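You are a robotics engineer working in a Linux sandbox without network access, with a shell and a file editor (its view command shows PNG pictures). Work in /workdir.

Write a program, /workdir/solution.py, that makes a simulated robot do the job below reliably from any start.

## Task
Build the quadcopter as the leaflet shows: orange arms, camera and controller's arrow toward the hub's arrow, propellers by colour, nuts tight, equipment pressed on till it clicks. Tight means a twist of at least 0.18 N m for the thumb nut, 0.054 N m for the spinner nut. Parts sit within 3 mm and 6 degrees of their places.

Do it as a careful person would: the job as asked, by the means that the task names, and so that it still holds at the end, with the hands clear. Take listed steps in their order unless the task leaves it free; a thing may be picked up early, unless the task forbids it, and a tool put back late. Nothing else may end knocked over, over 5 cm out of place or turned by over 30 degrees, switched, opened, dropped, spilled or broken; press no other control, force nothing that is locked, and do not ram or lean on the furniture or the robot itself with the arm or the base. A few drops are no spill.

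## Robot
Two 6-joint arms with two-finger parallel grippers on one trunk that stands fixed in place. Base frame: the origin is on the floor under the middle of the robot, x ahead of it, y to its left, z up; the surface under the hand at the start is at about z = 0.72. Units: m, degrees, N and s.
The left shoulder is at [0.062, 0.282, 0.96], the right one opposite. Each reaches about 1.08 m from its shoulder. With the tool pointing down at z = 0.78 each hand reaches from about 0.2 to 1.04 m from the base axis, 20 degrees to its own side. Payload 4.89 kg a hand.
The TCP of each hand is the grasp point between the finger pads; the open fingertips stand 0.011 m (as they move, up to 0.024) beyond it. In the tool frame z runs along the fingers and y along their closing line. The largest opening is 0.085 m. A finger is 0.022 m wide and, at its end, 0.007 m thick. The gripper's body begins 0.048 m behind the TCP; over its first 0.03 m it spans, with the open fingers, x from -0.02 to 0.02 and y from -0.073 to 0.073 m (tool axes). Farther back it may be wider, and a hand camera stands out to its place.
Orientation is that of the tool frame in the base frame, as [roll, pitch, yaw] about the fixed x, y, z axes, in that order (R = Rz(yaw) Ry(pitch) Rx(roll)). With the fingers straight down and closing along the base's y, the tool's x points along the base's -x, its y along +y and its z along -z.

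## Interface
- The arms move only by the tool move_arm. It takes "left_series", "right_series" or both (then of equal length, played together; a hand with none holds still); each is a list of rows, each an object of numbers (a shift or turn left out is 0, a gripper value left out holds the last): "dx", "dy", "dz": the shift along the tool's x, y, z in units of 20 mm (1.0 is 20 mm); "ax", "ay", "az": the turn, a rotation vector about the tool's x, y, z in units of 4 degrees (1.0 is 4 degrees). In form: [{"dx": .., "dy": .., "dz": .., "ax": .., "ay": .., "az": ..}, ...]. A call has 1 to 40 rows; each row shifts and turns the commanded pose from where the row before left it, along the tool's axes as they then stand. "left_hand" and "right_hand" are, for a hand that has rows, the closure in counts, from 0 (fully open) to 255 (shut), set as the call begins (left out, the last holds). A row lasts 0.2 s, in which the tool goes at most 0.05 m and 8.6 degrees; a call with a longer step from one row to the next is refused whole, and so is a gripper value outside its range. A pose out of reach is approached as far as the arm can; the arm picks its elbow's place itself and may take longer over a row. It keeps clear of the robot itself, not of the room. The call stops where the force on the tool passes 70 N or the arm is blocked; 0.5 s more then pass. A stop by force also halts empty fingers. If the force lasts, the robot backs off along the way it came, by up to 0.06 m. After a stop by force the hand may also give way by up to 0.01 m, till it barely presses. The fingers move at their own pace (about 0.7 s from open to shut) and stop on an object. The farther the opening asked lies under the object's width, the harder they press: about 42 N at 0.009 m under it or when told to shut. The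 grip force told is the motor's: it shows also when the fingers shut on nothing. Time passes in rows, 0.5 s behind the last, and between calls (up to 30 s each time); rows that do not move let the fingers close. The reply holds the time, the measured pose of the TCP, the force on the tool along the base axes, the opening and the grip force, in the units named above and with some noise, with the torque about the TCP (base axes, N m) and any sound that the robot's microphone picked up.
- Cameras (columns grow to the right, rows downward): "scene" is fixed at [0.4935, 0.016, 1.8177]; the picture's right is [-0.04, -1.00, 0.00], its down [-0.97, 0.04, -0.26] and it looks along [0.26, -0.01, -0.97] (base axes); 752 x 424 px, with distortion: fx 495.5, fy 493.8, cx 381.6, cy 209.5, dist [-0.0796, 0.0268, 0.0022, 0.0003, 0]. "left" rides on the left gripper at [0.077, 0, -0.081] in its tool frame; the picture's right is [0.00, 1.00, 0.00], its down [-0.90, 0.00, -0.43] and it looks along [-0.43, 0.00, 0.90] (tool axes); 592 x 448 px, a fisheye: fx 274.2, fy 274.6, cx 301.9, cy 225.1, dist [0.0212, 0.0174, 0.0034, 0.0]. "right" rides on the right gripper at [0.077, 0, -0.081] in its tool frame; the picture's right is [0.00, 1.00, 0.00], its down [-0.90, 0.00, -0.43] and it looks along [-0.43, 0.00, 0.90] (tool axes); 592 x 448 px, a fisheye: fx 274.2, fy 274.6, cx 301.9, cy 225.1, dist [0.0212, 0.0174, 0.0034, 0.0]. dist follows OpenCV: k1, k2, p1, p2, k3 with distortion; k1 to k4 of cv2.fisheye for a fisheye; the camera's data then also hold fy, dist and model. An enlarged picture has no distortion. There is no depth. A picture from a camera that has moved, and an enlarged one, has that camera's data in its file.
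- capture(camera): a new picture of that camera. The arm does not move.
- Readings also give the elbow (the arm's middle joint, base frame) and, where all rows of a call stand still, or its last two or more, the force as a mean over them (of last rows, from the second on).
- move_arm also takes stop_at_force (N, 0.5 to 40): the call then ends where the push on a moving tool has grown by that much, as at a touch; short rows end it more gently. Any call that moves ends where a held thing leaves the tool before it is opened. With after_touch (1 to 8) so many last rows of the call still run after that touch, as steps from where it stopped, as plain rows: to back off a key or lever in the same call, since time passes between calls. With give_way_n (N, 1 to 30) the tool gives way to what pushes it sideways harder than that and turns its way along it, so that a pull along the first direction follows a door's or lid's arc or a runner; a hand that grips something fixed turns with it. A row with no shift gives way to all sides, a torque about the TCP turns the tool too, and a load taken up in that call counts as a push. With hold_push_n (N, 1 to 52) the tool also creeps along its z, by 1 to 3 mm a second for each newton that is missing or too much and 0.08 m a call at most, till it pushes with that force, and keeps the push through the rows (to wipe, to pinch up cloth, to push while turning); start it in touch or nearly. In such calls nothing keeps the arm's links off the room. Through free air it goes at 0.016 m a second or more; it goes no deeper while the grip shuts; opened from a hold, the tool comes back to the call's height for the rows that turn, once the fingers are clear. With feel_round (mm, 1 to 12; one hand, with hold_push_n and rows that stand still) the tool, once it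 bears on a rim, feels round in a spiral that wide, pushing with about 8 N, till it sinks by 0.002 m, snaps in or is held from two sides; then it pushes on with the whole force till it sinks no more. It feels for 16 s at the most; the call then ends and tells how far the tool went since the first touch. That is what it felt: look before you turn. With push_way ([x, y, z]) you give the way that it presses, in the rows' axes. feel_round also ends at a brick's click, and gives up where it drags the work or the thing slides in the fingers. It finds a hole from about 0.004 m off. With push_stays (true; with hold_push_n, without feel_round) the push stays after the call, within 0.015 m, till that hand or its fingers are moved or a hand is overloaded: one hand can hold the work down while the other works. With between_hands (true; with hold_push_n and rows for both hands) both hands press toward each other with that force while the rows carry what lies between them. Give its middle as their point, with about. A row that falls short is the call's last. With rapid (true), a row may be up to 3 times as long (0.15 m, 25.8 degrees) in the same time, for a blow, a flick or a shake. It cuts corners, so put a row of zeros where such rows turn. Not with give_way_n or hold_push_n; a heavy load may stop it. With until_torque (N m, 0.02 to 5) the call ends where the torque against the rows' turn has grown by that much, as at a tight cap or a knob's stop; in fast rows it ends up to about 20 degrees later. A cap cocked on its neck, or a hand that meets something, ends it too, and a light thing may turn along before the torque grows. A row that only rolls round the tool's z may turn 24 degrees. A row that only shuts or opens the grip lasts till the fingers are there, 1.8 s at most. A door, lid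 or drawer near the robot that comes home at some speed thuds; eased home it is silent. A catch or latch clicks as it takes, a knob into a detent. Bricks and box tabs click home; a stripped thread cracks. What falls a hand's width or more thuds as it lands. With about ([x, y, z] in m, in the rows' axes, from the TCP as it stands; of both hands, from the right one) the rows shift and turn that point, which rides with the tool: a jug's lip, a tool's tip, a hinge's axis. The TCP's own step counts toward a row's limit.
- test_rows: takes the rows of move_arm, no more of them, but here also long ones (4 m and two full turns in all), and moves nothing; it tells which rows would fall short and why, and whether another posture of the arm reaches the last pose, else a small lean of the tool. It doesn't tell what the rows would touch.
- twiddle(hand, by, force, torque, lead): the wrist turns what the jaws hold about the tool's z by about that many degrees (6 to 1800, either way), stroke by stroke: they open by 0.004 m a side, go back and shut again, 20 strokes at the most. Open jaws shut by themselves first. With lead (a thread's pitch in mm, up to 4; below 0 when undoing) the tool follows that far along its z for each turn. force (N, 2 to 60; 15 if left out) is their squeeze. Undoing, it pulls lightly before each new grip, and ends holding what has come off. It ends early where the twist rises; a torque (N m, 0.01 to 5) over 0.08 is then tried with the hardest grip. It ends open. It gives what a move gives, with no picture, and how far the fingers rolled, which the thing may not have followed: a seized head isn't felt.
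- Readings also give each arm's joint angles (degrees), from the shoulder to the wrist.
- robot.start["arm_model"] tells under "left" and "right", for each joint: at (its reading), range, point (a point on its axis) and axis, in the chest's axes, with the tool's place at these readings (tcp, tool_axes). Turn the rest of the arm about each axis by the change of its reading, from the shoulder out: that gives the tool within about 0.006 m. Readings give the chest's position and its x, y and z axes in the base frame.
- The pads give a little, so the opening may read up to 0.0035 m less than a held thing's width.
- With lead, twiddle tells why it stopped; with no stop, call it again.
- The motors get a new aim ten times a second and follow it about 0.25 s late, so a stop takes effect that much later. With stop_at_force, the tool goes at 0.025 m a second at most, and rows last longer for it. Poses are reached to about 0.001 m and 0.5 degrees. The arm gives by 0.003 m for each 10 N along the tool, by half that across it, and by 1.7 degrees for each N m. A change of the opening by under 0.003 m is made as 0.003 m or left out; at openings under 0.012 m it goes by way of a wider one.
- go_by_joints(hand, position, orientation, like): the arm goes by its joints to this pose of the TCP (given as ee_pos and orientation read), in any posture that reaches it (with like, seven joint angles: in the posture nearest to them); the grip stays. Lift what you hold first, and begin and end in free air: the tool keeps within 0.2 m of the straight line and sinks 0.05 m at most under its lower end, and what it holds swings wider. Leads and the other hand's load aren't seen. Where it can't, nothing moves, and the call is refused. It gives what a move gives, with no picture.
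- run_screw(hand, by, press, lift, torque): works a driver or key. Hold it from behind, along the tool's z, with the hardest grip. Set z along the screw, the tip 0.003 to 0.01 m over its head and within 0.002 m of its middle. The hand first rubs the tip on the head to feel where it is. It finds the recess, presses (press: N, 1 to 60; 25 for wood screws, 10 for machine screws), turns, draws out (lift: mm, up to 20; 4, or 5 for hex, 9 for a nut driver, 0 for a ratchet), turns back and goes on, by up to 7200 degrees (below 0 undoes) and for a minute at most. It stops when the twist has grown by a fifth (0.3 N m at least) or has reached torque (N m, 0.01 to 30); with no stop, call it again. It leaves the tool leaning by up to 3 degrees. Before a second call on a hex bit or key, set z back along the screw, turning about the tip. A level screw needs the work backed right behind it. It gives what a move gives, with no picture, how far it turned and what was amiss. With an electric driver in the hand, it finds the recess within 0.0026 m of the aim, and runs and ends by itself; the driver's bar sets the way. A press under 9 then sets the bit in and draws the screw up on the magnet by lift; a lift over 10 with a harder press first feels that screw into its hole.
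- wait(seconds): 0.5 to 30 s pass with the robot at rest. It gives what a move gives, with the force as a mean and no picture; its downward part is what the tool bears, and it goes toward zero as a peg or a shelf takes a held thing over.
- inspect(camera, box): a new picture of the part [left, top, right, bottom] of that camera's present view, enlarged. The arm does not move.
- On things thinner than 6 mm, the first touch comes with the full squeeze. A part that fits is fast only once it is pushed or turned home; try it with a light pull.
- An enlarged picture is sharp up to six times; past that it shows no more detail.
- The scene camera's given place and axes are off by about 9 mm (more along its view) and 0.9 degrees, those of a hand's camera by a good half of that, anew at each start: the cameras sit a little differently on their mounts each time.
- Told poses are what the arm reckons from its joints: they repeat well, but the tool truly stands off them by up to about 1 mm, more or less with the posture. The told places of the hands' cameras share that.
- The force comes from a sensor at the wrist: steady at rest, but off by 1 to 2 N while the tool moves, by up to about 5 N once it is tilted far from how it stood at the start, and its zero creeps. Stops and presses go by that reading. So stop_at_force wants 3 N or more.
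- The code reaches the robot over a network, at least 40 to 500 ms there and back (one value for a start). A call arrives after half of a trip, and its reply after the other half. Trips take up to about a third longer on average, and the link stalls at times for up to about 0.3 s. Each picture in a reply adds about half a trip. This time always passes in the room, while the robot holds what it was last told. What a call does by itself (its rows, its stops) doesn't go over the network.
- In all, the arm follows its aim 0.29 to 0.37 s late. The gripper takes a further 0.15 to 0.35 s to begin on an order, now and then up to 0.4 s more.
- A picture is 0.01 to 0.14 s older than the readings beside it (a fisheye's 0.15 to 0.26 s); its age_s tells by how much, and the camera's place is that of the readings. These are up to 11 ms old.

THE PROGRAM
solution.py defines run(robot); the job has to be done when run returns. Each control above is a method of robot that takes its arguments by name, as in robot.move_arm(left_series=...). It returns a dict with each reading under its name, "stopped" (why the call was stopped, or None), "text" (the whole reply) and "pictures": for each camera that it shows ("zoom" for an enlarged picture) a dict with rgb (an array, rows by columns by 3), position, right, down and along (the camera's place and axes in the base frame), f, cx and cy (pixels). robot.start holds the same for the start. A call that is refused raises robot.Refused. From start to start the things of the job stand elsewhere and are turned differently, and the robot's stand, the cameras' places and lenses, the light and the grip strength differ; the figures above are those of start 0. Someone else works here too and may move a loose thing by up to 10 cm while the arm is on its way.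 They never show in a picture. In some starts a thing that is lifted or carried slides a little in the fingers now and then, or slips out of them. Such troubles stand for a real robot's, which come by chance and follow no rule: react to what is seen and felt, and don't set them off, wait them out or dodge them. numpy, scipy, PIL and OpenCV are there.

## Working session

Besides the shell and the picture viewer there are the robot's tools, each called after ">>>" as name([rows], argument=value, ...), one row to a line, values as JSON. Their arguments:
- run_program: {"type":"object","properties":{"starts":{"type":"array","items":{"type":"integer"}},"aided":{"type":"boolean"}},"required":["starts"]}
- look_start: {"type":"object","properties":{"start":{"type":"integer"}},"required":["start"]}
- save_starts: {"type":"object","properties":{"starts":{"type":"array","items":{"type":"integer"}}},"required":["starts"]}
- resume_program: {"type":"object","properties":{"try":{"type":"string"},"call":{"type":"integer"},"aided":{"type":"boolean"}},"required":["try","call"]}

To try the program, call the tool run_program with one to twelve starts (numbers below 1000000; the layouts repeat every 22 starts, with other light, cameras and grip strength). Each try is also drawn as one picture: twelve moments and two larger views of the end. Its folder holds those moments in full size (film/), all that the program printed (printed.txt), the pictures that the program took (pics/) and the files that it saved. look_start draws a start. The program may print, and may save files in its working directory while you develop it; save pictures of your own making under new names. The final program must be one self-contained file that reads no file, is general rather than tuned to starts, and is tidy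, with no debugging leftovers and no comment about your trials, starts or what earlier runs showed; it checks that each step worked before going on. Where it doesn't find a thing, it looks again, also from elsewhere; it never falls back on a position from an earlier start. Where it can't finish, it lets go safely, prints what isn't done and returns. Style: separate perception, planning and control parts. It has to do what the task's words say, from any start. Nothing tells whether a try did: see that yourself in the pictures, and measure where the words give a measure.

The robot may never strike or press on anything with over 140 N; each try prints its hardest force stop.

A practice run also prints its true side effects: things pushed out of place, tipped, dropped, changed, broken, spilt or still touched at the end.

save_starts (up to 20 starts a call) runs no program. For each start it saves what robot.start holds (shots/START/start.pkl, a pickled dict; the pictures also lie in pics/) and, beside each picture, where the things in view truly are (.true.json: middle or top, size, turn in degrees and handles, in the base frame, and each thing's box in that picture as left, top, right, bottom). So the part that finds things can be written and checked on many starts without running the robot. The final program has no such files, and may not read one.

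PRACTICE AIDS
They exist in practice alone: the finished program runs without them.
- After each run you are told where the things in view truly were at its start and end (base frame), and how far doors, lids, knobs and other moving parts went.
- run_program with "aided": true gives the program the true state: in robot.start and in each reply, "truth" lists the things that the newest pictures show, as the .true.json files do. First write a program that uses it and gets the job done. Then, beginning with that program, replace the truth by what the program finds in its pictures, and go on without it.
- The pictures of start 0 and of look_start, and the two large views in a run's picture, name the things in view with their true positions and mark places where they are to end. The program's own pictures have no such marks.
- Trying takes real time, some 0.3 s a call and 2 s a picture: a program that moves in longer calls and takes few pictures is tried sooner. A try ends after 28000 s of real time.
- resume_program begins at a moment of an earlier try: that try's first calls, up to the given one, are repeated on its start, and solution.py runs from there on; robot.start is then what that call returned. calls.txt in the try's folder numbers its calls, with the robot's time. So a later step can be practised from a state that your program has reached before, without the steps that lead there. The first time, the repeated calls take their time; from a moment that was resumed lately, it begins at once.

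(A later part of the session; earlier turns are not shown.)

```bash
cd /workdir; cat src/h_build.py
```

```text
# ======================================================================================
# Control: looking, and moving parts about
# ======================================================================================

SURVEY = ((0.50, 0.33, 0), (0.74, 0.36, 0), (0.82, 0.36, 22), (0.76, 0.10, 8), (0.52, 0.08, 0))


class Handler:
    """Works with one hand at a time, while the other waits at its home."""

    def __init__(self, robot):
        self.hands, self.refused = {side: Hand(robot, side) for side in SIDES}, robot.Refused
        self.linkages = {side: hand.linkage for side, hand in self.hands.items()}
        self.bench, self.site, self.lost, self.surveys, self.bad_grips = Bench(), None, True, 0, []
        for hand, other in itertools.permutations(self.hands.values()):
            hand.linkage.keep_off = np.vstack([other.linkage.solve(other.home)[2][0], other.home[:3, 3]])

    def terrain(self, *without):
        return Terrain(self.bench, self.bench.bodies(*without))

    def travel(self, hand, goal, opening=None):
        """Takes a hand, with what it holds, round all obstacles to a pose."""
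        terrain, wide = self.terrain(hand.hold and hand.hold.thing), max(hand.opening, opening or 0)
        load = carry(hand.hold.pose, load_points(hand.hold.thing.kind)) if hand.hold else np.zeros((0, 3))
        for stops in ([hand.pose, goal], [hand.pose, shift(0.1, -0.3 * hand.home[1, 3], -0.05) @ hand.home, goal]):
            paths = [plan_path(hand.linkage, terrain, A, B, wide, load) for A, B in zip(stops, stops[1:])]
            if all(path is not None for path in paths):
                return hand.follow(np.concatenate(paths), opening)
        raise Setback(f'there is no free way for the {hand.side} hand')

    def park(self, hand):
        if hand.is_at(hand.home):
            return
        if hand.pose[2, 3] > 0.95 and self.bench.leaflet is None:
            hand.move(hand.home, opening=WIDEST)
        else:
            self.travel(hand, hand.home, WIDEST)

    def other(self, hand):
        return next(other for other in self.hands.values() if other is not hand)

    def engage(self, side):
        """The hand that is to work, once the other is out of its way."""
        self.park(self.other(self.hands[side]))
        return self.hands[side]

    def survey(self):
        """Looks the whole table over with both hands' cameras, from other places each time."""
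        offset = np.array([-0.02, 0.04, -0.02]) * (self.surveys % 3)
        self.surveys += 1
        views = {side: [] for side in SIDES}
        for side, sign in zip(SIDES, (1, -1)):
            hand = self.engage(side)
            self.park(hand)
            for x, y, lean in SURVEY:
                hand.move(shift(([x, y, 1.0] + offset) * [1, sign, 1]) @ turn(Y, -lean) @ DOWN, opening=WIDEST)
                views[side].append(hand.look_round())
            hand.move(hand.home)
        if not self.bench.take_stock(sum(views.values(), [])):
            raise Setback('the leaflet or the build is not to be seen', lost=True)
        fresh = [side for side in SIDES if self.hands[side].mount is CAMERA_MOUNT]
        for side in fresh:
            self.calibrate(self.engage(side))
            for view in views[side]:
                view.camera = view.tool @ self.hands[side].mount
        if fresh:
            self.bench.take_stock(sum(views.values(), []))
        self.lost = False

    def calibrate(self, hand):
        """Finds where a hand's camera truly sits, by looking at the hub from several sides."""
        hub = next((thing for thing in self.bench.loose if thing.kind is HUB), None)
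        if hub is None:
            raise Setback('the hub is not to be seen', lost=True)
        views = []
        for tool in varied_views(hand.linkage, self.terrain(), hub.middle, 0.21, hand.joints, 5, turning=0.8)[0]:
            self.travel(hand, tool, WIDEST)
            views.append(hand.look_at(hub.middle, 75 * MM))
        mount, T, fit = fit_mount(views, HUB.shape, hub.pose) if len(views) > 2 else (None, None, 0)
        if fit < 0.45:
            raise Setback(f'the {hand.side} camera does not show the hub as it should', lost=True)
        hand.mount, hub.pose = mount, T

    def look_closely(self, point, radius, count=2):
        """Enlarged pictures of a place from different sides, by the hand that gets there best."""
        terrain = self.terrain()
        above = np.r_[point[:2], TABLE + terrain.near[cell_of(point)] + 2 * MM]
        plans = {side: varied_views(hand.linkage, terrain, above, 0.15 + radius / 2, hand.joints, count, turning=0)
                 for side, hand in self.hands.items()}
        hand, views = self.engage(min(plans, key=lambda side: plans[side][1])), []
        for tool in plans[hand.side][0]:
            self.travel(hand, tool, WIDEST)
            views.append(hand.look_at(point, radius))
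        return views

    def examine(self, thing):
        views = self.look_closely(thing.middle, thing.kind.shape.radius + 15 * MM, 3 if thing.astray else 2)
        if views:
            self.bench.study(views, thing)

    def plan(self, thing, goals, costs, seating=False, askew=False):
        """A transfer of a part to one of the goals, unlike those that have failed; or None."""
        if not thing.step and is_roofed(thing, [part.body for part in self.bench.built]):
            return None
        terrain = self.terrain(thing)
        options = (transfer for transfer in transfers(thing, goals, costs, self.linkages, terrain, seating, askew)
                   if not any(is_near(transfer.tool_for(thing.pose), tool, 6 * MM, 20) for tool in self.bad_grips))
        homes = {side: hand.home for side, hand in self.hands.items()}
        return first_workable(thing, options, self.linkages, terrain, homes)

    def plan_grip(self, thing):
        """A way to take hold of a part of the build where it sits; or None."""
        return self.plan(thing, thing.pose[None], np.zeros(1), seating=True)

    @staticmethod
    def gaps(thing, others):
        """How far some parts are from a part, seen from above."""
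        distances = distance_to(footprint(*thing.body))
        return np.array([distances[cell_of(carry(other.pose, other.kind.shape.wire))].min() for other in others])

    def neighbours(self, thing, reach):
        """The other loose parts within a reach of a part, the nearest first."""
        others = [other for other in self.bench.loose if other is not thing]
        gaps = self.gaps(thing, others)
        return [others[k] for k in np.argsort(gaps) if gaps[k] < reach]

    def size_up(self, thing):
        """Makes sure how a part and those close to it lie."""
        for other in self.neighbours(thing, 30 * MM) + [thing]:
            if not other.examined:
                self.examine(other)
        if not thing.examined:
            raise Setback(f'the {thing.kind.name} is not where it was seen', lost=True)

    def reach_for(self, thing, transfer):
        """Brings a hand's open fingers round a part.  Gives the hand, and the pose that it was to reach."""
        hand, kind = self.engage(transfer.side), thing.kind
        self.travel(hand, backed(transfer.tool_for(thing.pose), LOOK_BACK), transfer.opening)
        view = hand.look_at(thing.middle, kind.shape.radius + 8 * MM)
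        slack = (2 * MM, 2 * MM, 0.05 * MM, 0.05, 0.05, 2)
        T, fit = track([view], kind.shape, thing.pose, slack, self.bench.bodies(thing), 4 * MM, 3)
        if fit < SEEN:
            raise Setback(f'the {kind.name} is not where it was seen')
        thing.pose, tool = T, transfer.tool_for(T)
        hand.move(backed(tool, 35 * MM), step=GENTLE)
        if hand.feel(tool, step=5 * MM, force=6) > 2.5 * MM:
            self.bad_grips.append(tool)
            hand.back_off()
            raise Setback(f'the fingers met something on their way to the {kind.name}')
        return hand, tool

    def take(self, thing, transfer):
        """Picks a part up.  Gives the hand that holds it."""
        thing.examined = False
        hand, tool = self.reach_for(thing, transfer)
        missed = (inverse(tool) @ hand.pose)[:3, 3] * [1, 0, 1]
        hand.set_fingers(0)
        hold = Hold(thing, shift(-missed) @ inverse(transfer.grip), max(transfer.width, hand.opening))
        widest = transfer.opening if transfer.skew else transfer.width + 2 * MM
        gripped = transfer.width - 4.5 * MM < hand.opening < widest
        if not (gripped and self.sight_grip(hand, hold, abs(transfer.skew) * MM)):
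            self.bad_grips.append(tool)
            hand.set_fingers(transfer.opening)
            hand.back_off()
            raise Setback(f'the fingers did not close on the {thing.kind.name} as they should')
        hand.hold = hold
        hand.move(shift(0, 0, LIFT) @ hand.pose, step=10 * MM)
        return hand

    def sight_grip(self, hand, hold, reach):
        """Corrects the pose of a part in the fingers before it is lifted.  Tells whether it is seen there.

        reach: how far the closing jaws may have pushed it along themselves.
        """
        shape, T, others = hold.thing.kind.shape, hand.pose @ hold.pose, self.bench.bodies(hold.thing)
        view = hand.look_at(carry(T, shape.middle), shape.radius + 8 * MM + reach / 2)
        pushed = [shift(by * np.cross(hand.pose[:3, 1], Z)) @ T for by in np.arange(-reach, reach + MM, MM)]
        T = hunt([view], shape, T, np.array(pushed), others, MM)[0]
        T, fit = track([view], shape, T, (2 * MM, 2 * MM, 0.3 * MM, 0.7, 0.7, 2), others, 2.5 * MM, 4)
        hold.pose = inverse(hand.pose) @ T
        return fit > SEEN

    def sight_held(self, hand, view):
        """Corrects the pose of a carried part by a picture.  Tells whether it still sits well in the fingers."""
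        hold, down = hand.hold, -hand.pose[2, :3]
        pads = hand.pose @ shift(0, 0, tip_reach(hold.width) - 5 * MM) @ turn(Y, bearing([down[2], down[0]]))
        found, fit = track_held(view, hold.thing.kind.shape, hand.pose @ hold.pose, pads, self.bench.bodies(hold.thing))
        if fit > SEEN:
            hold.pose = inverse(hand.pose) @ found
        return fit > 2 * SEEN

    def set_down(self, hand, goal, height=LIFT):
        """Carries a held part to a height over its goal on the table, and feels its way down."""
        hold, shape = hand.hold, hand.hold.thing.kind.shape
        self.travel(hand, shift(0, 0, height) @ goal @ inverse(hold.pose))
        self.sight_held(hand, hand.look_at(carry(goal, shape.middle) + height * Z, shape.radius + 8 * MM))
        tool = goal @ inverse(hold.pose)
        hand.move(shift(0, 0, height - 5 * MM) @ tool)
        if hand.feel(shift(0, 0, 10 * MM) @ tool, step=5 * MM, force=6) > 3 * MM or hand.lower(tool) > 9 * MM:
            self.bench.leftovers[footprint(shape, goal)] = LIFT
            raise Setback(f'something lies where the {hold.thing.kind.name} was to be put', lost=True)
        hold.thing.pose, hold.thing.astray = goal, False
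        hand.release()
        hand.back_off()

    def free_spots(self, thing):
        occupied = self.bench.leftovers > 0
        for body in self.bench.bodies(thing) + ([] if self.site is None else [(whole_shape(), self.site)]):
            occupied = occupied | footprint(*body)
        return free_spots(occupied, self.bench.table, thing.kind.shape.radius, self.site[:3, 3])

    def relocate(self, thing, rests, facing, askew):
        """Moves a part to a free spot, where it is to lie in one of some ways.  Tells whether that can be done."""
        spots = self.free_spots(thing)
        transfer = rests and spots and self.plan(thing, *resting_goals(thing, rests, spots, facing), askew=askew)
        if transfer:
            self.set_down(self.take(thing, transfer), transfer.goal)
        return bool(transfer)

    def slide_build(self, stray):
        """Draws the build away from a part that has fallen too near to it.  Tells whether that can be done."""
        built, terrain = self.bench.built, self.terrain(*self.bench.built)
        handles = [thing for thing in built if thing.kind in (ORANGE_ARM, BLACK_ARM)] or built
        grips = [(handle, transfer) for handle in handles if (transfer := self.plan_grip(handle))]
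        shifts = slides(built, stray, self.terrain(stray, *built), self.bench.table)
        for by, (handle, transfer) in itertools.product(shifts[:20], grips):
            tools = np.array([shift(share * by) @ transfer.tool_for(handle.pose) for share in np.linspace(0, 1, 15)])
            spare = terrain.postures(self.linkages[transfer.side], np.vstack([tools, backed(tools, LOOK_BACK)]))[1]
            if spare.min() > 1 and terrain.room(tools, transfer.opening).min() > 0:
                break
        else:
            return False
        stray.examined, self.lost = False, True
        hand = self.reach_for(handle, transfer)[0]
        hand.set_fingers(0)
        start = hand.pose
        hand.feel(shift(by) @ start, step=5 * MM, force=12)
        moved = shift((hand.pose - start)[:3, 3] * [1, 1, 0])
        self.bench.correct(built, moved)
        hand.set_fingers(transfer.opening)
        hand.back_off()
        self.site, self.lost = moved @ self.site, False
        return True

    def stage(self, thing, facing=None, make_room=True):
        """Moves a part to where it is easier to take: upright if that can be, else more so, else as it lies."""
        self.size_up(thing)
        rests = thing.kind.rests
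        better = [rest for rest in rests[1:] if tilt_of(rest) < tilt_of(thing.pose) - 15]
        same = min(rests, key=lambda rest: abs(tilt_of(rest) - tilt_of(thing.pose)))
        choices = ((rests[:1], False), (better, False), ([same], True))
        if any(self.relocate(thing, choice, facing, askew) for choice, askew in choices):
            return
        if self.bench.built and self.gaps(thing, self.bench.built).min() < 50 * MM and self.slide_build(thing):
            return
        near = self.neighbours(thing, 60 * MM)
        if not (make_room and near):
            raise Setback(f'there is no way to take the {thing.kind.name}', lost=True)
        self.stage(near[0], make_room=False)

    def put_away(self, hand):
        """Sets a held part down on a free spot, turning it as little as can be."""
        thing, T = hand.hold.thing, hand.pose @ hand.hold.pose
        rests = [rest @ twin for rest in thing.kind.rests for twin in thing.kind.twins()]
        rest = min(rests, key=lambda rest: angle_between(rest[2, :3], T[2, :3]))
        goals, costs = resting_goals(thing, [rest], self.free_spots(thing), None)
        tools, terrain = goals @ inverse(hand.hold.pose), self.terrain(thing)
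        joints, spare = terrain.postures(hand.linkage, tools)
        costs = costs + strain(joints, spare) + abs(joints - hand.joints).max(1) / 60 + lean_cost(tools)
        best = (costs + 100 * (spare < 3)).argmin()
        self.set_down(hand, goals[best], max(HIGH - tools[best, 2, 3], LIFT))


# ======================================================================================
# Control: the building steps
# ======================================================================================

PIN_PLAY = 2.5


class Builder(Handler):
    def choose(self, kind):
        """The loose part of a kind that is to go on next: one that lies astray, else the nearest."""
        things = [thing for thing in self.bench.loose if thing.kind is kind]
        if not things:
            raise Setback(f'no {kind.name} is to be seen', lost=True)
        middle = np.zeros(3) if self.site is None else self.site[:3, 3]
        return min(things, key=lambda thing: (not thing.astray, length(thing.middle - middle)))

    def suits_both_hands(self, site):
        """Whether either hand could hold the deck at a site while the other turns the thumb nut."""
        bodies = [(step.kind.shape, site @ step.on_hub) for step in STEPS if step.number < 3]
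        terrain = Terrain(self.bench, bodies + [(LEAFLET, self.bench.leaflet)])
        deck, on_nut = site @ shift(0, 0, 29 * MM), shift(site[:3, 3] + 68 * MM * Z) @ DOWN
        return all(plan_steadying(deck, on_nut, worker.linkage, helper.linkage, helper.home, terrain)
                   for worker, helper in itertools.permutations(self.hands.values()))

    def clear_site(self):
        """Chooses where to build, and takes away what lies there."""
        hub = self.choose(HUB)
        others = [thing for thing in self.bench.loose if thing is not hub]
        if self.site is None:
            fixed = (self.bench.leftovers > 0) | footprint(LEAFLET, self.bench.leaflet)
            sites = rank_sites(fixed, others, self.bench.table, self.linkages)
            self.site = next(filter(self.suits_both_hands, sites[:12]), sites[0])
        distances = distance_to(footprint(whole_shape(), self.site))
        for _ in range(3 * len(others)):
            in_way = [thing for thing in self.bench.loose if thing is not hub
                      and distances[footprint(*thing.body)].min() < 22 * MM]
            if not in_way:
                break
            self.stage(in_way[0])

    def fetch(self, step):
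        """Takes up a step's part so that it can be put on.  Gives the hand, and the seat in the carrier's frame."""
        thing, twins = self.choose(step.kind), step.seat @ np.array(step.kind.twins())
        for _ in range(5):
            self.size_up(thing)
            frame = self.bench.part(step.carrier).pose if step.carrier else self.site
            transfer = not thing.astray and self.plan(thing, frame @ twins, np.zeros(len(twins)), seating=True)
            if transfer:
                return self.take(thing, transfer), inverse(frame) @ transfer.goal
            self.stage(thing, bearing((frame @ step.seat)[:3, 0]))
        raise Setback(f'there is no way to put the {step.kind.name} on', lost=True)

    def place_hub(self, step):
        self.clear_site()
        hand, _ = self.fetch(step)
        hub = hand.hold.thing
        self.set_down(hand, self.site)
        self.size_up(hub)
        if not is_near(hub.pose, self.site, 10 * MM, 8):
            raise Setback('the hub does not stand where it was put')
        self.bench.build_in(hub, step)

    def put_on(self, step):
        """Puts a step's part on its seat, makes it fast and lets go."""
        hand, seat = self.fetch(step)
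        kind, thing = step.kind, hand.hold.thing
        self.seat(hand, step, seat)
        thing.gap = kind.thread.travel if kind.thread else 0.0
        thing.pose = shift(0, 0, thing.gap) @ self.bench.part(step.carrier).pose @ seat
        if kind.snaps:
            self.snap_on(hand)
            thing.examined = True
        elif not kind.thread:
            hand.release()
        self.bench.build_in(thing, step)
        hand.hold, self.lost = None, True
        if kind.thread:
            self.run_down(hand, thing, 1)
            self.tighten(hand, thing)
        self.leave(hand, thing)

    def leave(self, hand, thing):
        """Draws the hand off a part that it has put on, and looks whether that and the build are in place."""
        hand.back_off()
        hand.set_fingers(WIDEST)
        views = [hand.look_at(thing.middle, max(thing.kind.shape.radius, 35 * MM) + 15 * MM)]
        self.lost = not self.bench.sight_anchors(views, thing.step, [thing.body], 5 * MM)
        thing.examined |= not self.lost and self.bench.sits(views, thing)

    def confirm(self, thing):
        """Takes a second look at a part that was not seen to sit in its place."""
        views = self.look_closely(thing.middle, max(thing.kind.shape.radius, 35 * MM) + 20 * MM)
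        if not self.bench.sight_anchors(views, thing.step, [thing.body], 8 * MM):
            raise Setback('the build is not where it was', lost=True)
        thing.examined = self.bench.sits(views, thing)
        if not thing.examined:
            self.bench.take_out(thing)
            raise Setback(f'the {thing.kind.name} does not sit in its place', lost=True)

    def aim(self, hand, step, seat, gap, reach):
        """Looks at the held part and its seat from a gap above it.  Gives the tool's pose with the part seated."""
        hold, carrier = hand.hold, self.bench.part(step.carrier)
        focus = step.kind.shape.middle * Z
        centres = [carry(hand.pose @ hold.pose, focus), carry(carrier.pose @ seat, focus)]
        view = hand.look_at(centres, step.kind.focus + gap / 3)
        firm = self.sight_held(hand, view)
        if not self.bench.sight_anchors([view], step, [(step.kind.shape, hand.pose @ hold.pose)], reach):
            raise Setback('the build is not where it was', lost=True)
        if not firm:
            raise Setback(f'the {step.kind.name} sits badly in the fingers')
        return carrier.pose @ seat @ inverse(hold.pose)

    def seat(self, hand, step, seat):
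        """Lowers the held part till it rests on its seat, its catches or its thread."""
        kind, carrier = step.kind, self.bench.part(step.carrier)
        self.travel(hand, shift(0, 0, kind.hover + LIFT) @ carrier.pose @ seat @ inverse(hand.hold.pose))
        tool = self.aim(hand, step, seat, kind.hover + LIFT, 10 * MM)
        for offset in (0, MM, -MM):
            hand.feel(shift(0, 0, kind.hover + 4 * MM) @ tool, step=5 * MM, force=6)
            tool = self.aim(hand, step, seat, kind.hover, 2.5 * MM) @ shift(offset, 0, 0)
            hand.move(shift(0, 0, kind.hover) @ tool)
            if hand.lower(tool) - kind.touch < (1.6 * MM if kind.snaps else 2.5 * MM):
                return
            hand.move(shift(0, 0, kind.hover) @ hand.pose, step=5 * MM)
        raise Setback(f'the {kind.name} does not go onto its seat')

    def snap_on(self, hand):
        """Presses a part home: in the grip, else with the shut fingertips.  Without a click, a light pull tells."""
        hold, clicked = hand.hold, hand.press(26)
        start, opening = hand.pose, hold.width + RELEASE_OPENING
        hand.release()
        if clicked:
            return
        top = carry(hold.thing.pose, hold.thing.kind.shape.points)[:, 2].max()
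        over = shift(0, 0, top + tip_reach(0) - start[2, 3]) @ start
        hand.move(shift(0, 0, 12 * MM) @ over, step=10 * MM)
        hand.set_fingers(0)
        hand.lower(over)
        clicked = hand.press(45)
        hand.move(shift(0, 0, 12 * MM) @ over, step=10 * MM)
        hand.set_fingers(opening)
        if clicked:
            return
        hand.move(start, step=5 * MM)
        hand.set_fingers(0)
        if hand.feel(shift(0, 0, 5 * MM) @ start, MM, 3.5) < MM:
            hand.hold = hold
            raise Setback(f'the {hold.thing.kind.name} does not click home')
        hand.set_fingers(opening)

    @contextlib.contextmanager
    def deck_held(self, worker, nut):
        """Has the other hand hold the deck, so that the build does not turn along with the thumb nut.

        The nut drags the hub to the end of its play between the arms; the hand turns it back to the middle.
        """
        helper, deck = self.other(worker), self.bench.part(nut.step.carrier)
        plan = nut.kind is THUMB_NUT and len(self.bad_grips) < 4 and plan_steadying(
            deck.pose, worker.pose, worker.linkage, helper.linkage, helper.home, self.terrain(deck, nut))
        if not plan:
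            yield
            return
        grip, on_nut = plan
        self.bad_grips.append(deck.pose @ grip)
        worker.move(worker.pose @ turn(Z, rotation_vector(inverse(worker.pose) @ on_nut)[2] / 2), on_nut)
        try:
            self.travel(helper, backed(deck.pose @ grip, LOOK_BACK), DECK_WIDTH + SPARE_OPENING)
            view = helper.look_at(carry(deck.pose @ grip, 40 * MM * Z), 55 * MM)
            if not self.bench.sight_anchors([view], nut.step, [nut.body, worker.body], 3 * MM):
                raise Setback('the build is not where it was', lost=True)
            helper.move(backed(deck.pose @ grip, 30 * MM), step=GENTLE)
            if helper.feel(deck.pose @ grip, step=5 * MM, force=6) > 2.5 * MM:
                raise Setback('the fingers met something on their way to the deck', lost=True)
            helper.set_fingers(0)
            back = about(deck.pose[:3, 3], turn(Z, PIN_PLAY))
            helper.move(back @ helper.pose, step=2 * MM)
            self.bench.correct([deck], back)
            yield
        finally:
            helper.set_fingers(DECK_WIDTH + SPARE_OPENING)
            helper.back_off()
            self.park(helper)

    def run_down(self, hand, nut, turns):
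        """Turns the nut between a hand's fingers on, till it is tight or has made so many turns."""
        thread, start, gap = nut.kind.thread, hand.pose, nut.gap
        turned, stiff = 0.0, 0
        while nut.gap and turned < turns and stiff < 3:
            turned += max(hand.twiddle(2, thread), 0.03)
            ended, left = hand.stopped, max(gap - turned * thread.pitch, 0.01 * MM)
            if hand.opening < 0.8 * nut.kind.pinches[0].width:
                self.bench.take_out(nut)
                raise Setback(f'the {nut.kind.name} is no longer between the fingers', lost=True)
            nut.pose, nut.gap = shift(0, 0, left - nut.gap) @ nut.pose, left
            hand.move(shift(0, 0, left - gap) @ start)
            stiff += bool(ended)
            if ended and left < thread.travel / 4 and ('torque asked' in ended or stiff == 3):
                nut.gap, nut.examined = 0.0, True

    def tighten(self, hand, nut):
        """Tightens a nut that has caught its thread.  One that will not be tightened is undone again."""
        thread = nut.kind.thread
        with self.deck_held(hand, nut):
            self.run_down(hand, nut, nut.gap / thread.pitch + 3)
            if not nut.gap:
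                return
            hold = Hold(nut, inverse(hand.pose) @ nut.pose, nut.kind.pinches[0].width)
            nut.gap = min(nut.gap + hand.twiddle(-5, thread) * thread.pitch, thread.travel)
            if hand.opening < hold.width + 2 * MM:
                self.bench.take_out(nut)
                hand.hold = hold
                hand.move(shift(0, 0, LIFT) @ hand.pose, step=5 * MM)
        raise Setback(f'the {nut.kind.name} did not run down its thread', lost=True)

    def return_to(self, nut):
        """Finishes a nut that was left loose on its thread."""
        transfer, nut.examined = self.plan_grip(nut), False
        if not transfer:
            raise Setback(f'there is no way to take the {nut.kind.name}', lost=True)
        hand, self.lost = self.reach_for(nut, transfer)[0], True
        self.tighten(hand, nut)
        self.leave(hand, nut)

    def collect(self):
        """After a setback, takes the hands clear and leaves nothing in them."""
        for hand in self.hands.values():
            if self.lost or hand.hold:
                hand.retreat()
        for hand in self.hands.values():
            if hand.hold:
                self.put_away(self.engage(hand.side))

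    def do(self, step):
        """Does one step of the leaflet and checks it."""
        self.collect()
        if self.lost:
            self.survey()
        if not self.bench.part(step):
            (self.put_on if step.carrier else self.place_hub)(step)
        thing = self.bench.part(step)
        if not thing.examined:
            self.confirm(thing)
        if thing.gap:
            self.return_to(thing)
        self.bad_grips = []

    def finish(self):
        self.collect()
        for hand in self.hands.values():
            self.park(hand)

    def persist(self, task, name, tries):
        """Takes a task up again after each setback, refused call or unusable picture.  Tells whether it was done."""
        for _ in range(tries):
            try:
                task()
                return True
            except (Setback, self.refused, ValueError) as setback:
                self.lost |= getattr(setback, 'lost', True)
                print(f'{name}: {setback}.')
        return False


def run(robot):
    builder = Builder(robot)
    for step in STEPS:
        if not builder.persist(functools.partial(builder.do, step), f'Step {step.number}', 10):
            break
    builder.persist(builder.finish, 'Finishing', 4)
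    undone = STEPS[sum(thing.examined and not thing.gap for thing in builder.bench.built):]
    if undone:
        print('Not done: ' + ', '.join(f'{step.kind.name} (step {step.number})' for step in undone) + '.')
```

```bash
cd /workdir; cat src/f_plan.py
```

```text
# ======================================================================================
# Planning: free space and paths
# ======================================================================================

def thinned(points, spacing):
    return points[np.unique(np.floor(points / spacing), axis=0, return_index=True)[1]]


def underside(shape, spacing):
    """Points on a shape's edges and on its faces that look along z."""
    over = turn(X, 180)
    return thinned(np.vstack([shape.wire, carry(over, shape.from_above(over, spacing)[0])]), spacing)


@functools.cache
def hand_points(*openings):
    """Points of the fingertips and of the rest of the hand, in the tool frame, for openings in millimetres."""
    fingers = [finger_shape(opening).solids for opening in openings]
    tips = [underside(Shape(solids[k:k + 2]), 4 * MM) for solids in fingers for k in (1, 4)]
    bulk = underside(Shape(fingers[0][::3] + wrist_solids()), 10 * MM)
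    return np.vstack([points[(points[:, 2] > points[:, 2].max() - 9 * MM) | (np.arange(len(points)) % 3 == 0)]
                      for points in tips]), bulk


@functools.cache
def load_points(kind):
    return thinned(np.vstack([kind.shape.wire, kind.shape.from_above(np.eye(4), 4 * MM)[0]]), 6 * MM)


def heights_of(bodies):
    """A map of how high some bodies stand over the table."""
    heights = np.zeros(CELLS, np.float32)
    for shape, T in bodies:
        points = shape.from_above(T, CELL)[0]
        np.maximum.at(heights, cell_of(points), points[:, 2] - TABLE)
    return heights


class Terrain:
    """The height of all that stands on the table, widened by three margins, and the way out from the table's edge."""

    def __init__(self, bench, bodies):
        self.height, self.outside = np.maximum(heights_of(bodies), bench.leftovers), distance_to(bench.table)
        self.near, self.wide = (cv2.dilate(self.height, disc(margin)) for margin in (2 * MM, 10 * MM))
        self.far = cv2.dilate(self.height, np.ones((51, 51), np.uint8))

    @staticmethod
    def gaps(height, poses, points):
        placed = points @ poses[:, :3, :3].transpose(0, 2, 1) + poses[:, None, :3, 3]
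        return (placed[..., 2] - TABLE - height[cell_of(placed)]).min(1)

    def postures(self, linkage, tools):
        """Joint angles, and the spare to the joints' limits: below zero also where a link would hit something.

        Furniture may stand beside the table, so the spare also shrinks as the links swing out past its sides.
        """
        joints, spare, links = linkage.solve(tools)
        mapped = np.clip(links[..., :2], [0.5, CORNER[1]], [np.inf, -CORNER[1]])
        overhang = (self.outside[cell_of(mapped)] + abs(links[..., 1] - mapped[..., 1])).max(1)
        spare = np.minimum(spare, (0.19 - overhang) / (10 * MM))
        camera = tools[:, :3, :3] @ CAMERA_MOUNT[:3, 3] + tools[:, :3, 3]
        free = (links[..., 2] - TABLE - self.far[cell_of(links)]).min(1) > 70 * MM
        free &= np.linalg.norm(links[:, 2:4] - camera[:, None], axis=2).min(1) > 95 * MM
        for point in linkage.keep_off:
            free &= np.linalg.norm(np.concatenate([links, camera[:, None]], 1) - point, axis=2).min(1) > 0.19
        return joints, np.where(free, spare, -1.0)

    def room(self, tools, *openings):
        """How much lower each tool pose could be before fingers or hand come too near to something."""
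        tips, bulk = hand_points(*(round(opening / MM) for opening in openings))
        return np.minimum(self.gaps(self.near, tools, tips) - 1.1 * MM, self.gaps(self.wide, tools, bulk) - 3 * MM)


def leg(A, B, spin_by):
    """Poses from A to B: the tool's lean changes evenly, while it spins about the vertical by an angle."""
    count = 1 + int(max(length(B[:3, 3] - A[:3, 3]) / 0.015, abs(spin_by) / 7, angle_between(A[:3, 2], B[:3, 2]) / 5))
    shares = np.linspace(0, 1, count + 1)[1:, None]
    leans = [rotation_vector(swing(-Z, T[:3, 2])) for T in (A, B)]
    turns = (Rotation.from_rotvec(leans[0] + shares * (leans[1] - leans[0]), degrees=True)
             * Rotation.from_rotvec((spin_of(A) + shares * spin_by) * Z, degrees=True))
    poses = np.tile(np.eye(4), (count, 1, 1))
    poses[:, :3, :3], poses[:, :3, 3] = turns.as_matrix() @ DOWN[:3, :3], A[:3, 3] + shares * (B[:3, 3] - A[:3, 3])
    return poses


def spin_of(T):
    """A tool's turn about the vertical, once its lean is taken away."""
    return bearing((swing(T[:3, 2], -Z) @ T @ inverse(DOWN))[:3, 0])


def plan_path(linkage, terrain, A, B, opening, load=np.zeros((0, 3))):
    """Tool poses from A to B that keep hand, load and arm clear and within reach; None if none is found."""
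    points = np.vstack([*hand_points(round(opening / MM)), load])
    joints = linkage.solve([A, B])[0]
    spin_by = wrap(spin_of(B) - spin_of(A))
    spin_by += 360 * np.round(((joints[1] - joints[0])[::5] @ np.sign(linkage.axes[::5, 2]) - spin_by) / 360)
    ends = terrain.gaps(terrain.wide, np.array([A, B]), points)
    least_spare = min(terrain.postures(linkage, np.array([A, B]))[1].min(), 2) - 2
    detours = sorted(itertools.product((0, 0.02, 0.045, 0.07, 0.1, 0.15, 0.22), (0, 0.04, 0.1, 0.2), (0, 1)), key=sum)
    for rise, pull, straighten in detours:
        stops = [A]
        for T in (A, B):
            above = shift(0, 0, max(min(A[2, 3], B[2, 3]) + rise - T[2, 3], rise / 4)) @ T
            inward = shift(pull * unit(np.r_[linkage.points[0, :2] - T[:2, 3], 0])) @ above
            inward = about(inward[:3, 3], swing(T[:3, 2], -Z)) @ inward if straighten else inward
            stops += [between(T, above, 0.3 if pull else 1), inward][::1 if T is A else -1]
        stops.append(B)
        path = np.concatenate([leg(P, Q, spin_by * (k == 2)) for k, (P, Q) in enumerate(zip(stops, stops[1:]))])
        along, spare = terrain.postures(linkage, path)
        from_ends = np.linalg.norm(path[:, None, :3, 3] - [A[:3, 3], B[:3, 3]], axis=2)
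        needed = np.minimum((ends + 0.4 * from_ends).min(1), 22 * MM) - MM
        if (spare.min() >= least_spare and abs(np.diff(along, axis=0)).max() < 40
                and (terrain.gaps(terrain.wide, path, points) >= needed).all()):
            return path
    return None


def strain(joints, spare):
    """A cost for postures near the arm's limits."""
    return 0.15 * np.maximum(14 - spare, 0) + (joints[:, 5] / 170) ** 2


def viewpoints(linkage, terrain, point, distance):
    """Tool poses from which the hand's camera can look at a point with the fingers open, and their costs."""
    toward = bearing(point - linkage.points[0])
    leans = [(0, 0)] + [(tilt, toward + side) for tilt in (16, 32, 46) for side in (0, -45, 45, -100, 100)]
    tools = np.array([shift(point) @ turn(Z, way) @ turn(Y, -tilt) @ turn(Z, spin_by - way) @ DOWN
                      @ shift(-carry(CAMERA_MOUNT, far * Z)) for far in (distance, distance + 0.06)
                      for tilt, way in leans for spin_by in range(0, 360, 30)])
    joints, spare = terrain.postures(linkage, tools)
    sights = point - (tools @ CAMERA_MOUNT)[:, :3, 3]
    slant = np.degrees(np.arccos(-unit(sights)[:, 2]))
    cost = strain(joints, spare) + (slant / 32) ** 2 + 15 * np.linalg.norm(sights, axis=1)
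    good = (spare > 3) & (slant < 60) & (terrain.room(tools, WIDEST) > 20 * MM)
    lines = point - sights[:, None] * np.linspace(0.12, 1, 30)[:, None]
    good &= (lines[..., 2] > TABLE + terrain.near[cell_of(lines)]).all(1)
    return tools[good], joints[good], cost[good]


def varied_views(linkage, terrain, point, distance, joints_now, count, turning):
    """Some viewpoints that are easy to reach one after the other and look from different sides, and their cost.

    turning: how much it matters that the hand is turned differently, too.
    """
    tools, joints, costs = viewpoints(linkage, terrain, point, distance)
    sights, chosen, total, alike = unit(point - (tools @ CAMERA_MOUNT)[:, :3, 3]), [], 0.0, np.zeros(len(tools))
    for _ in range(min(count, len(tools))):
        now = costs + alike + abs(joints - joints_now).max(1) / 150
        k = now.argmin()
        apart = (np.linalg.norm(sights - sights[k], axis=1) / 0.6
                 + turning * np.linalg.norm(tools[:, :3, 0] - tools[k, :3, 0], axis=1))
        alike = np.maximum(alike, 6 * np.maximum(1 + turning - apart, 0))
        chosen, total, joints_now = chosen + [tools[k]], total + now[k], joints[k]
    return chosen, total if len(chosen) == count else np.inf


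# ======================================================================================
# Planning: grips, and moving a part from one place to another
# ======================================================================================

LOOK_BACK, LIFT, SPARE_OPENING, RELEASE_OPENING = 70 * MM, 30 * MM, 16 * MM, 9 * MM
OVER = pose(np.diag([1.0, -1.0, -1.0]))


@dataclasses.dataclass
class Transfer:
    """grip: the tool in the part's frame.  skew, aside: how the open jaws are turned and shifted from that."""
    side: str
    grip: np.ndarray
    width: float
    opening: float
    skew: float
    aside: float
    goal: np.ndarray

    def tool_for(self, T):
        tool = T @ self.grip
        return about(carry(tool, tip_reach(self.width) * Z), turn(Z, self.skew)) @ tool @ shift(0, self.aside, 0)


def grips_for(thing, seating):
    """Tool poses in a part's frame that suit the way it lies, with their widths and costs."""
    kind, T, slant, found = thing.kind, thing.pose, 0.72 if thing.astray else 0.27, []
    for pinch in kind.pinches:
        if abs((T @ pinch.frame)[2, 1]) > slant or (seating and not pinch.seat_depths):
            continue
        line = np.linspace(-pinch.half, pinch.half, 41)
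        offsets, depths = (grid.ravel() for grid in (
            np.meshgrid([0.0], pinch.seat_depths) if seating else
            np.meshgrid(np.unique(np.linspace(-pinch.aside, pinch.aside, 5)),
                        np.arange(-12 * MM, pinch.half + 5 * MM, min(MM, pinch.half / 5)))))
        for pitch in np.arange(-kind.lean, kind.lean + 1, 10) if seating else range(0, 360, 15):
            frame = pinch.frame @ turn(Y, pitch) @ OVER
            if (T @ frame)[2, 2] > -0.4:
                continue
            along, across = -np.cos(np.radians(pitch)) * line, -np.sin(np.radians(pitch)) * line
            on_pads = (along <= depths[:, None]) & (abs(across - offsets[:, None]) <= PAD_WIDTH / 2)
            covered = 2 * pinch.half * on_pads.mean(1)
            grips = np.tile(frame, (len(depths), 1, 1))
            grips[:, :3, 3] = carry(frame, np.c_[offsets, 0 * depths, depths - tip_reach(pinch.width)])
            cost = 4 * np.maximum(1 - covered / min(2 * pinch.half, 11 * MM), 0) + abs(offsets) / (8 * MM) + pinch.rank
            if seating:
                cost += 0.6 * np.arange(len(depths)) + abs(pitch) / 8
            else:
                cost += abs(depths - 0.6 * pinch.half) / (12 * MM)
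            good = covered >= min(3.2 * MM, 1.2 * pinch.half)
            found.append((grips[good], np.full(good.sum(), pinch.width), cost[good]))
    return [np.concatenate(column) for column in zip(*found)] if found else None


def table_room(tools, widths):
    """How much lower each tool pose could be before the pads' corners come too near to the table."""
    lowest = (tools[:, 2, 3] + tools[:, 2, 2] * tip_reach(widths) - abs(tools[:, 2, 0]) * PAD_WIDTH / 2
              - abs(tools[:, 2, 1]) * (widths / 2 + 15 * MM))
    return lowest - TABLE - 1.1 * MM


def straddles(shape, grip, width, opening):
    """Whether the hand can close on a part without meeting it anywhere but between the pads."""
    x, y, z = np.abs(carry(inverse(grip), shape.wire) - [0, 0, tip_reach(width)]).T
    behind = carry(inverse(grip), shape.wire)[:, 2] < tip_reach(width) + 0.3 * MM
    fingers = (x < np.where(z < 34 * MM, 12 * MM, 21 * MM)) & (y > width / 2 + MM)
    fingers &= y < opening / 2 + np.interp(z / MM, [4, 6, 34, 44], [9, 15, 16, 34]) * MM
    return not (behind & (fingers | ((z > 62 * MM) & (x < 24 * MM)) | (z > 98 * MM))).any()


def span(shape, grip, width):
    """The middle and the width of what the fingers have to pass on their way to a grip."""
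    x, y, z = carry(inverse(grip), shape.wire).T
    y = np.r_[y[(abs(x) < 12 * MM) & (z < tip_reach(width))], -width / 2, width / 2]
    return (y.min() + y.max()) / 2, np.ptp(y)


def lean_cost(tools):
    return (np.degrees(np.arccos(np.clip(-tools[:, 2, 2], -1, 1))) / 35) ** 2


def backed(tools, by):
    return tools @ shift(0, 0, -by)


def picks(thing, linkage, terrain, grips, skew):
    """Which of the grips a hand can take a thing with where it lies, the tool's poses for them, and the costs."""
    poses, widths, costs = grips
    tools, tips = thing.pose @ poses, tip_reach(widths)[:, None]
    points = tools[:, :3, 3] + tools[:, :3, 2] * tips
    tools = turn(Z, skew) @ tools
    tools[:, :3, 3] = points - tools[:, :3, 2] * tips
    good = np.nonzero(table_room(tools, widths) > 0)[0]
    for stage in (tools, shift(0, 0, LIFT) @ tools, backed(tools, LOOK_BACK)):
        good = good[terrain.postures(linkage, stage[good])[1] > 0]
    costs = costs[good] + lean_cost(tools[good]) + strain(*terrain.postures(linkage, tools[good]))
    order = np.argsort(costs)
    return good[order], tools[good[order]], costs[order]


def best_goal(kind, linkage, terrain, grip, width, goals, goal_costs):
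    """The goal at which a part in a grip is easiest to let go, and the cost; None if there is none.

    Where the pads would touch the table, a long part may be let go just above it.
    """
    tools = goals @ grip
    raised = np.maximum(0.2 * MM - table_room(tools, width), 0)
    tools[:, 2, 3] += raised
    good = np.nonzero((raised < kind.shape.radius / 16) & (tools[:, 2, 2] < -0.4))[0]
    for stage in (tools, shift(0, 0, kind.hover + LIFT) @ tools, backed(tools, LOOK_BACK)):
        good = good[terrain.postures(linkage, stage[good])[1] > 1]
    costs = (goal_costs + raised / MM + lean_cost(tools))[good] + strain(*terrain.postures(linkage, tools[good]))
    for k in np.argsort(costs)[:40]:
        if terrain.room(tools[good[k]][None], width + RELEASE_OPENING)[0] >= 0:
            return tools[good[k]] @ inverse(grip), costs[k]
    return None


def transfers(thing, goals, goal_costs, linkages, terrain, seating, askew):
    """Ways to take a thing and set it at one of the goal poses, the easiest first.

    The terrain holds all but the thing itself.  seating: the goals are seats on the build, not on the table.
    askew: the part may be taken with the jaws not square to it.
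    """
    shape, grips = thing.kind.shape, grips_for(thing, seating)

    def costed(side, skew, spare_opening):
        for k, tool, cost in zip(*picks(thing, linkages[side], terrain, grips, skew)):
            grip, width = grips[0][k], grips[1][k]
            aside, wide = span(shape, inverse(thing.pose) @ tool, width) if skew else (0, width)
            tool, opening = tool @ shift(0, aside, 0), min(wide + spare_opening, WIDEST)
            if (opening < wide + 6 * MM or not straddles(shape, grip, width, opening)
                    or terrain.room(np.array([tool, backed(tool, 30 * MM)]), opening, width).min() < 0):
                continue
            found = best_goal(thing.kind, linkages[side], terrain, grip, width, goals, goal_costs)
            if found:
                tight = terrain.gaps(terrain.wide, tool[None], hand_points(round(opening / MM))[0])[0] < 0
                yield cost + found[1] + tight, Transfer(side, grip, width, opening, skew, aside, found[0])

    ways = [(0, SPARE_OPENING), (0, 8 * MM)] + [(skew, 10 * MM) for skew in (15, -15, 28, -28, 38, -38) if askew]
    for way in ways if grips else ():
        options = [option for side in linkages for option in itertools.islice(costed(side, *way), 25)]
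        yield from (transfer for _, transfer in sorted(options, key=lambda option: option[0]))


def free_spots(occupied, table, radius, near, count=10):
    """Places with free table round them, and their costs: best are those near a point and far from the edges."""
    to_edge = distance_to(~table)
    clear = np.minimum(distance_to(occupied) - radius, to_edge - radius + 15 * MM)
    clear[np.arange(CELLS[0]) % 5 > 0] = clear[:, np.arange(CELLS[1]) % 5 > 0] = 0
    free = clear > 22 * MM
    spots = cell_points(free, TABLE)
    costs = (4 * np.linalg.norm(spots - near, axis=1) + 40 * np.maximum(70 * MM - clear[free], 0)
             + 25 * np.maximum(np.linalg.norm(spots[:, :2], axis=1) - 0.74, 0) + 8 * np.maximum(0.3 - to_edge[free], 0))
    chosen = []
    while len(chosen) < count and np.isfinite(costs).any():
        chosen.append((spots[costs.argmin()], costs.min()))
        costs = np.where(np.linalg.norm(spots - chosen[-1][0], axis=1) < 60 * MM, np.inf, costs)
    return chosen


@functools.cache
def whole_shape():
    return Shape([solid.moved(step.on_hub) for step in STEPS for solid in step.kind.shape.solids])


def rank_sites(fixed, loose, table, linkages):
    """Where to build, best first: clear of what is fixed, with little to clear away, and all seats in reach."""
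    outline = thinned(whole_shape().from_above(np.eye(4), CELL)[0] * [1, 1, 0], 12 * MM)[:, :2]
    feet = np.array([carry(step.on_hub, 97 * MM * X)[:2] for step in STEPS if step.number == 2])
    middles, yaws = np.mgrid[0.46:0.82:0.01, -0.24:0.25:0.02, :1].reshape(3, -1).T + TABLE * Z, np.arange(0, 360, 15)

    def least(distances, points):
        return np.stack([distances[cell_of(middles[:, None, :2] + points @ turn(Z, yaw)[:2, :2].T)].min(1)
                         for yaw in yaws], 1)

    costs = 4 * np.hypot(middles[:, 0] - 0.6, middles[:, 1])[:, None] + 1.5 * np.cos(np.radians(yaws)) ** 2
    costs += 100 * (least(distance_to(fixed), outline) < 25 * MM)
    edge = least(distance_to(~table), feet)
    costs += 100 * (edge < 20 * MM) + 20 * np.maximum(60 * MM - edge, 0)
    for thing in loose:
        gap = least(distance_to(footprint(*thing.body)), outline)
        costs += (gap < 30 * MM) * (3 if thing.kind.propped else 1.2) + 10 * np.clip(60 * MM - gap, 0, 30 * MM)
    tools = [np.array([step.on_hub @ twin @ step.kind.pinches[0].frame @ OVER @ shift(0, 0, -20 * MM)
                       for twin in step.kind.twins()[::5 if not step.kind.fold else 1]]) for step in STEPS]
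    sites = []
    for i, j in zip(*np.unravel_index(np.argsort(costs, axis=None)[:150], costs.shape)):
        site = shift(middles[i]) @ turn(Z, yaws[j])
        spares = np.array([[linkages[side].solve(site @ options)[1].max() for side in SIDES] for options in tools])
        sites.append((costs[i, j] + 0.1 * np.clip(12 - spares, 0, 12).sum() + 50 * (spares.max(1) < 3).sum(), site))
    return [site for _, site in sorted(sites, key=lambda found: found[0])]


def is_roofed(thing, bodies):
    """Whether some bodies reach over a part, so that it cannot be lifted."""
    points, roof = thing.kind.shape.from_above(thing.pose, CELL)[0], heights_of(bodies)
    return (points[:, 2] - TABLE + 2 * MM < cv2.erode(roof, disc(2 * MM))[cell_of(points)]).sum() > 2


def slides(built, stray, terrain, table):
    """Shifts along the table that take the build clear of a stray part, best first.  The terrain holds neither."""
    points = thinned(carry(built[0].pose, joined(built).wire), 6 * MM)
    heights, own = points[:, 2] - TABLE + MM, heights_of([stray.body])
    to_stray, to_edge, found = distance_to(footprint(*stray.body)), distance_to(~table), []
    for way, far in itertools.product(ROUND, (0.05, 0.08, 0.11, 0.14)):
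        by = carry(turn(Z, way), far * X)
        cells = cell_of(points + np.linspace(0.1, 1, 20)[:, None, None] * by)
        if (heights > terrain.near[cells]).all() and to_edge[cells][-1, heights < 5 * MM].min() > 20 * MM:
            brushes = 3 * (heights < own[cells]).any(1).mean() + 2 * (heights < terrain.wide[cells]).any()
            remote = 4 * length(built[0].pose[:2, 3] + by[:2] - [0.6, 0]) + 4 * far
            found.append((brushes + remote + 80 * max(50 * MM - to_stray[cells][-1].min(), 0), by))
    return [by for _, by in sorted(found, key=lambda option: option[0])]


def resting_goals(thing, rests, spots, facing):
    """New poses for a part on free spots, and their costs.

    Upright, its front should have the bearing given as facing; else its top should point to a side, where the
    hand can lean to stand it up.  A pose much like the present one is no gain.
    """
    goals, costs, fold = [], [], thing.kind.fold
    for rest in rests:
        upright = tilt_of(rest) < 15
        twins = [np.eye(4)] if upright else thing.kind.twins()[::1 if fold else 2]
        places = itertools.product(spots, ROUND) if upright else itertools.product(spots[:4], ROUND[::2])
        for ((spot, cost), yaw), twin in itertools.product(places, twins):
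            goal = shift(spot) @ turn(Z, yaw) @ rest @ twin
            if not upright:
                cost += abs(abs(bearing(goal[:3, 2])) - 65) / 40
            elif fold and facing is not None:
                cost += abs(wrap(yaw - facing, 360 / fold)) / 60
            alike = angle_between(goal[:3, 2], thing.pose[:3, 2]) < 35 and (
                not (upright and fold) or abs(wrap(yaw - bearing(thing.pose[:3, 0]), 360 / fold)) < 35)
            goals.append(goal)
            costs.append(cost + alike * (20 if length(spot[:2] - thing.middle[:2]) < 80 * MM else 3 * (not upright)))
    return np.array(goals), np.array(costs)


def first_workable(thing, options, linkages, terrain, homes):
    """The first of some transfers for which there are paths to the part and on to the goal; None if there is none."""
    for transfer in itertools.islice(options, 40):
        linkage, tool = linkages[transfer.side], transfer.tool_for(thing.pose)
        above_goal = shift(0, 0, thing.kind.hover + LIFT) @ transfer.goal @ transfer.grip
        load = carry(inverse(transfer.grip), load_points(thing.kind))
        ways = ((homes[transfer.side], backed(tool, LOOK_BACK), transfer.opening),
                (shift(0, 0, LIFT) @ tool, above_goal, transfer.width, load))
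        if all(plan_path(linkage, terrain, *way) is not None for way in ways):
            return transfer
    return None


# ======================================================================================
# Planning: a second hand holds the deck while the thumb nut is turned
# ======================================================================================

DECK_WIDTH, SWEEP = 48 * MM, range(-90, 91, 30)


def arm_balls(linkage, tools, opening):
    """Balls that cover a hand and its arm at some tool poses: rows of a centre and a radius."""
    points = thinned(np.vstack(hand_points(round(opening / MM))), 18 * MM)
    hand = np.vstack([carry(tool, points) for tool in tools])
    links = linkage.solve(tools)[2]
    links = np.linspace(links[:, :-1], links[:, 1:], 4).reshape(-1, 3)
    return np.c_[np.vstack([hand, links]), np.repeat([6 * MM, 62 * MM], [len(hand), len(links)])]


def gap_between(balls, others):
    return (cdist(balls[:, :3], others[:, :3]) - balls[:, 3:] - others[:, 3]).min()


def plan_steadying(deck, on_nut, worker, helper, home, terrain):
    """The helper's grip in the deck's frame, and the worker's pose on the nut that leaves room for it; or None.

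    worker and helper are the arms' linkages.  The terrain holds all but the deck and the nut.
    """
    from_tips = OVER @ shift(0, 0, -tip_reach(DECK_WIDTH))
    grips = [turn(Z, end) @ shift(76 * MM, 0, -MM) @ turn(Y, lean) @ turn(Z, roll) @ from_tips
             for end in (0, 180) for lean, roll in ((30, 0), (38, 0), (45, 0), (50, 180), (58, 180))]
    opening, now, options = DECK_WIDTH + SPARE_OPENING, worker.solve(on_nut)[0][0, 5], []
    for grip in grips:
        tools = np.array([backed(deck @ grip, by) for by in (0, LOOK_BACK)])
        joints, spare = terrain.postures(helper, tools)
        path = plan_path(helper, terrain, home, tools[1], opening) if spare.min() > 3 else None
        if path is None or terrain.room(tools, opening, DECK_WIDTH).min() < 0:
            continue
        there, on_way = arm_balls(helper, tools, opening), arm_balls(helper, path[::3], WIDEST)
        for roll in range(-180, 181, 30):
            sweep = np.array([on_nut @ turn(Z, roll + extra) for extra in SWEEP])
            turned, free = terrain.postures(worker, sweep)
            if free.min() > 2 and abs(abs(turned[:, 5].mean() - now) - abs(roll)) < 5:
                gap = min(gap_between(there, arm_balls(worker, sweep, 35 * MM)),
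                          gap_between(on_way, arm_balls(worker, sweep[3:4], 35 * MM)) - 10 * MM)
                cost = strain(joints, spare).max() + strain(turned, free).max() + abs(roll) / 200
                if gap > 8 * MM:
                    options.append((cost - min(gap, 35 * MM) / (5 * MM), grip, sweep[3]))
    return min(options, key=lambda option: option[0])[1:] if options else None
```

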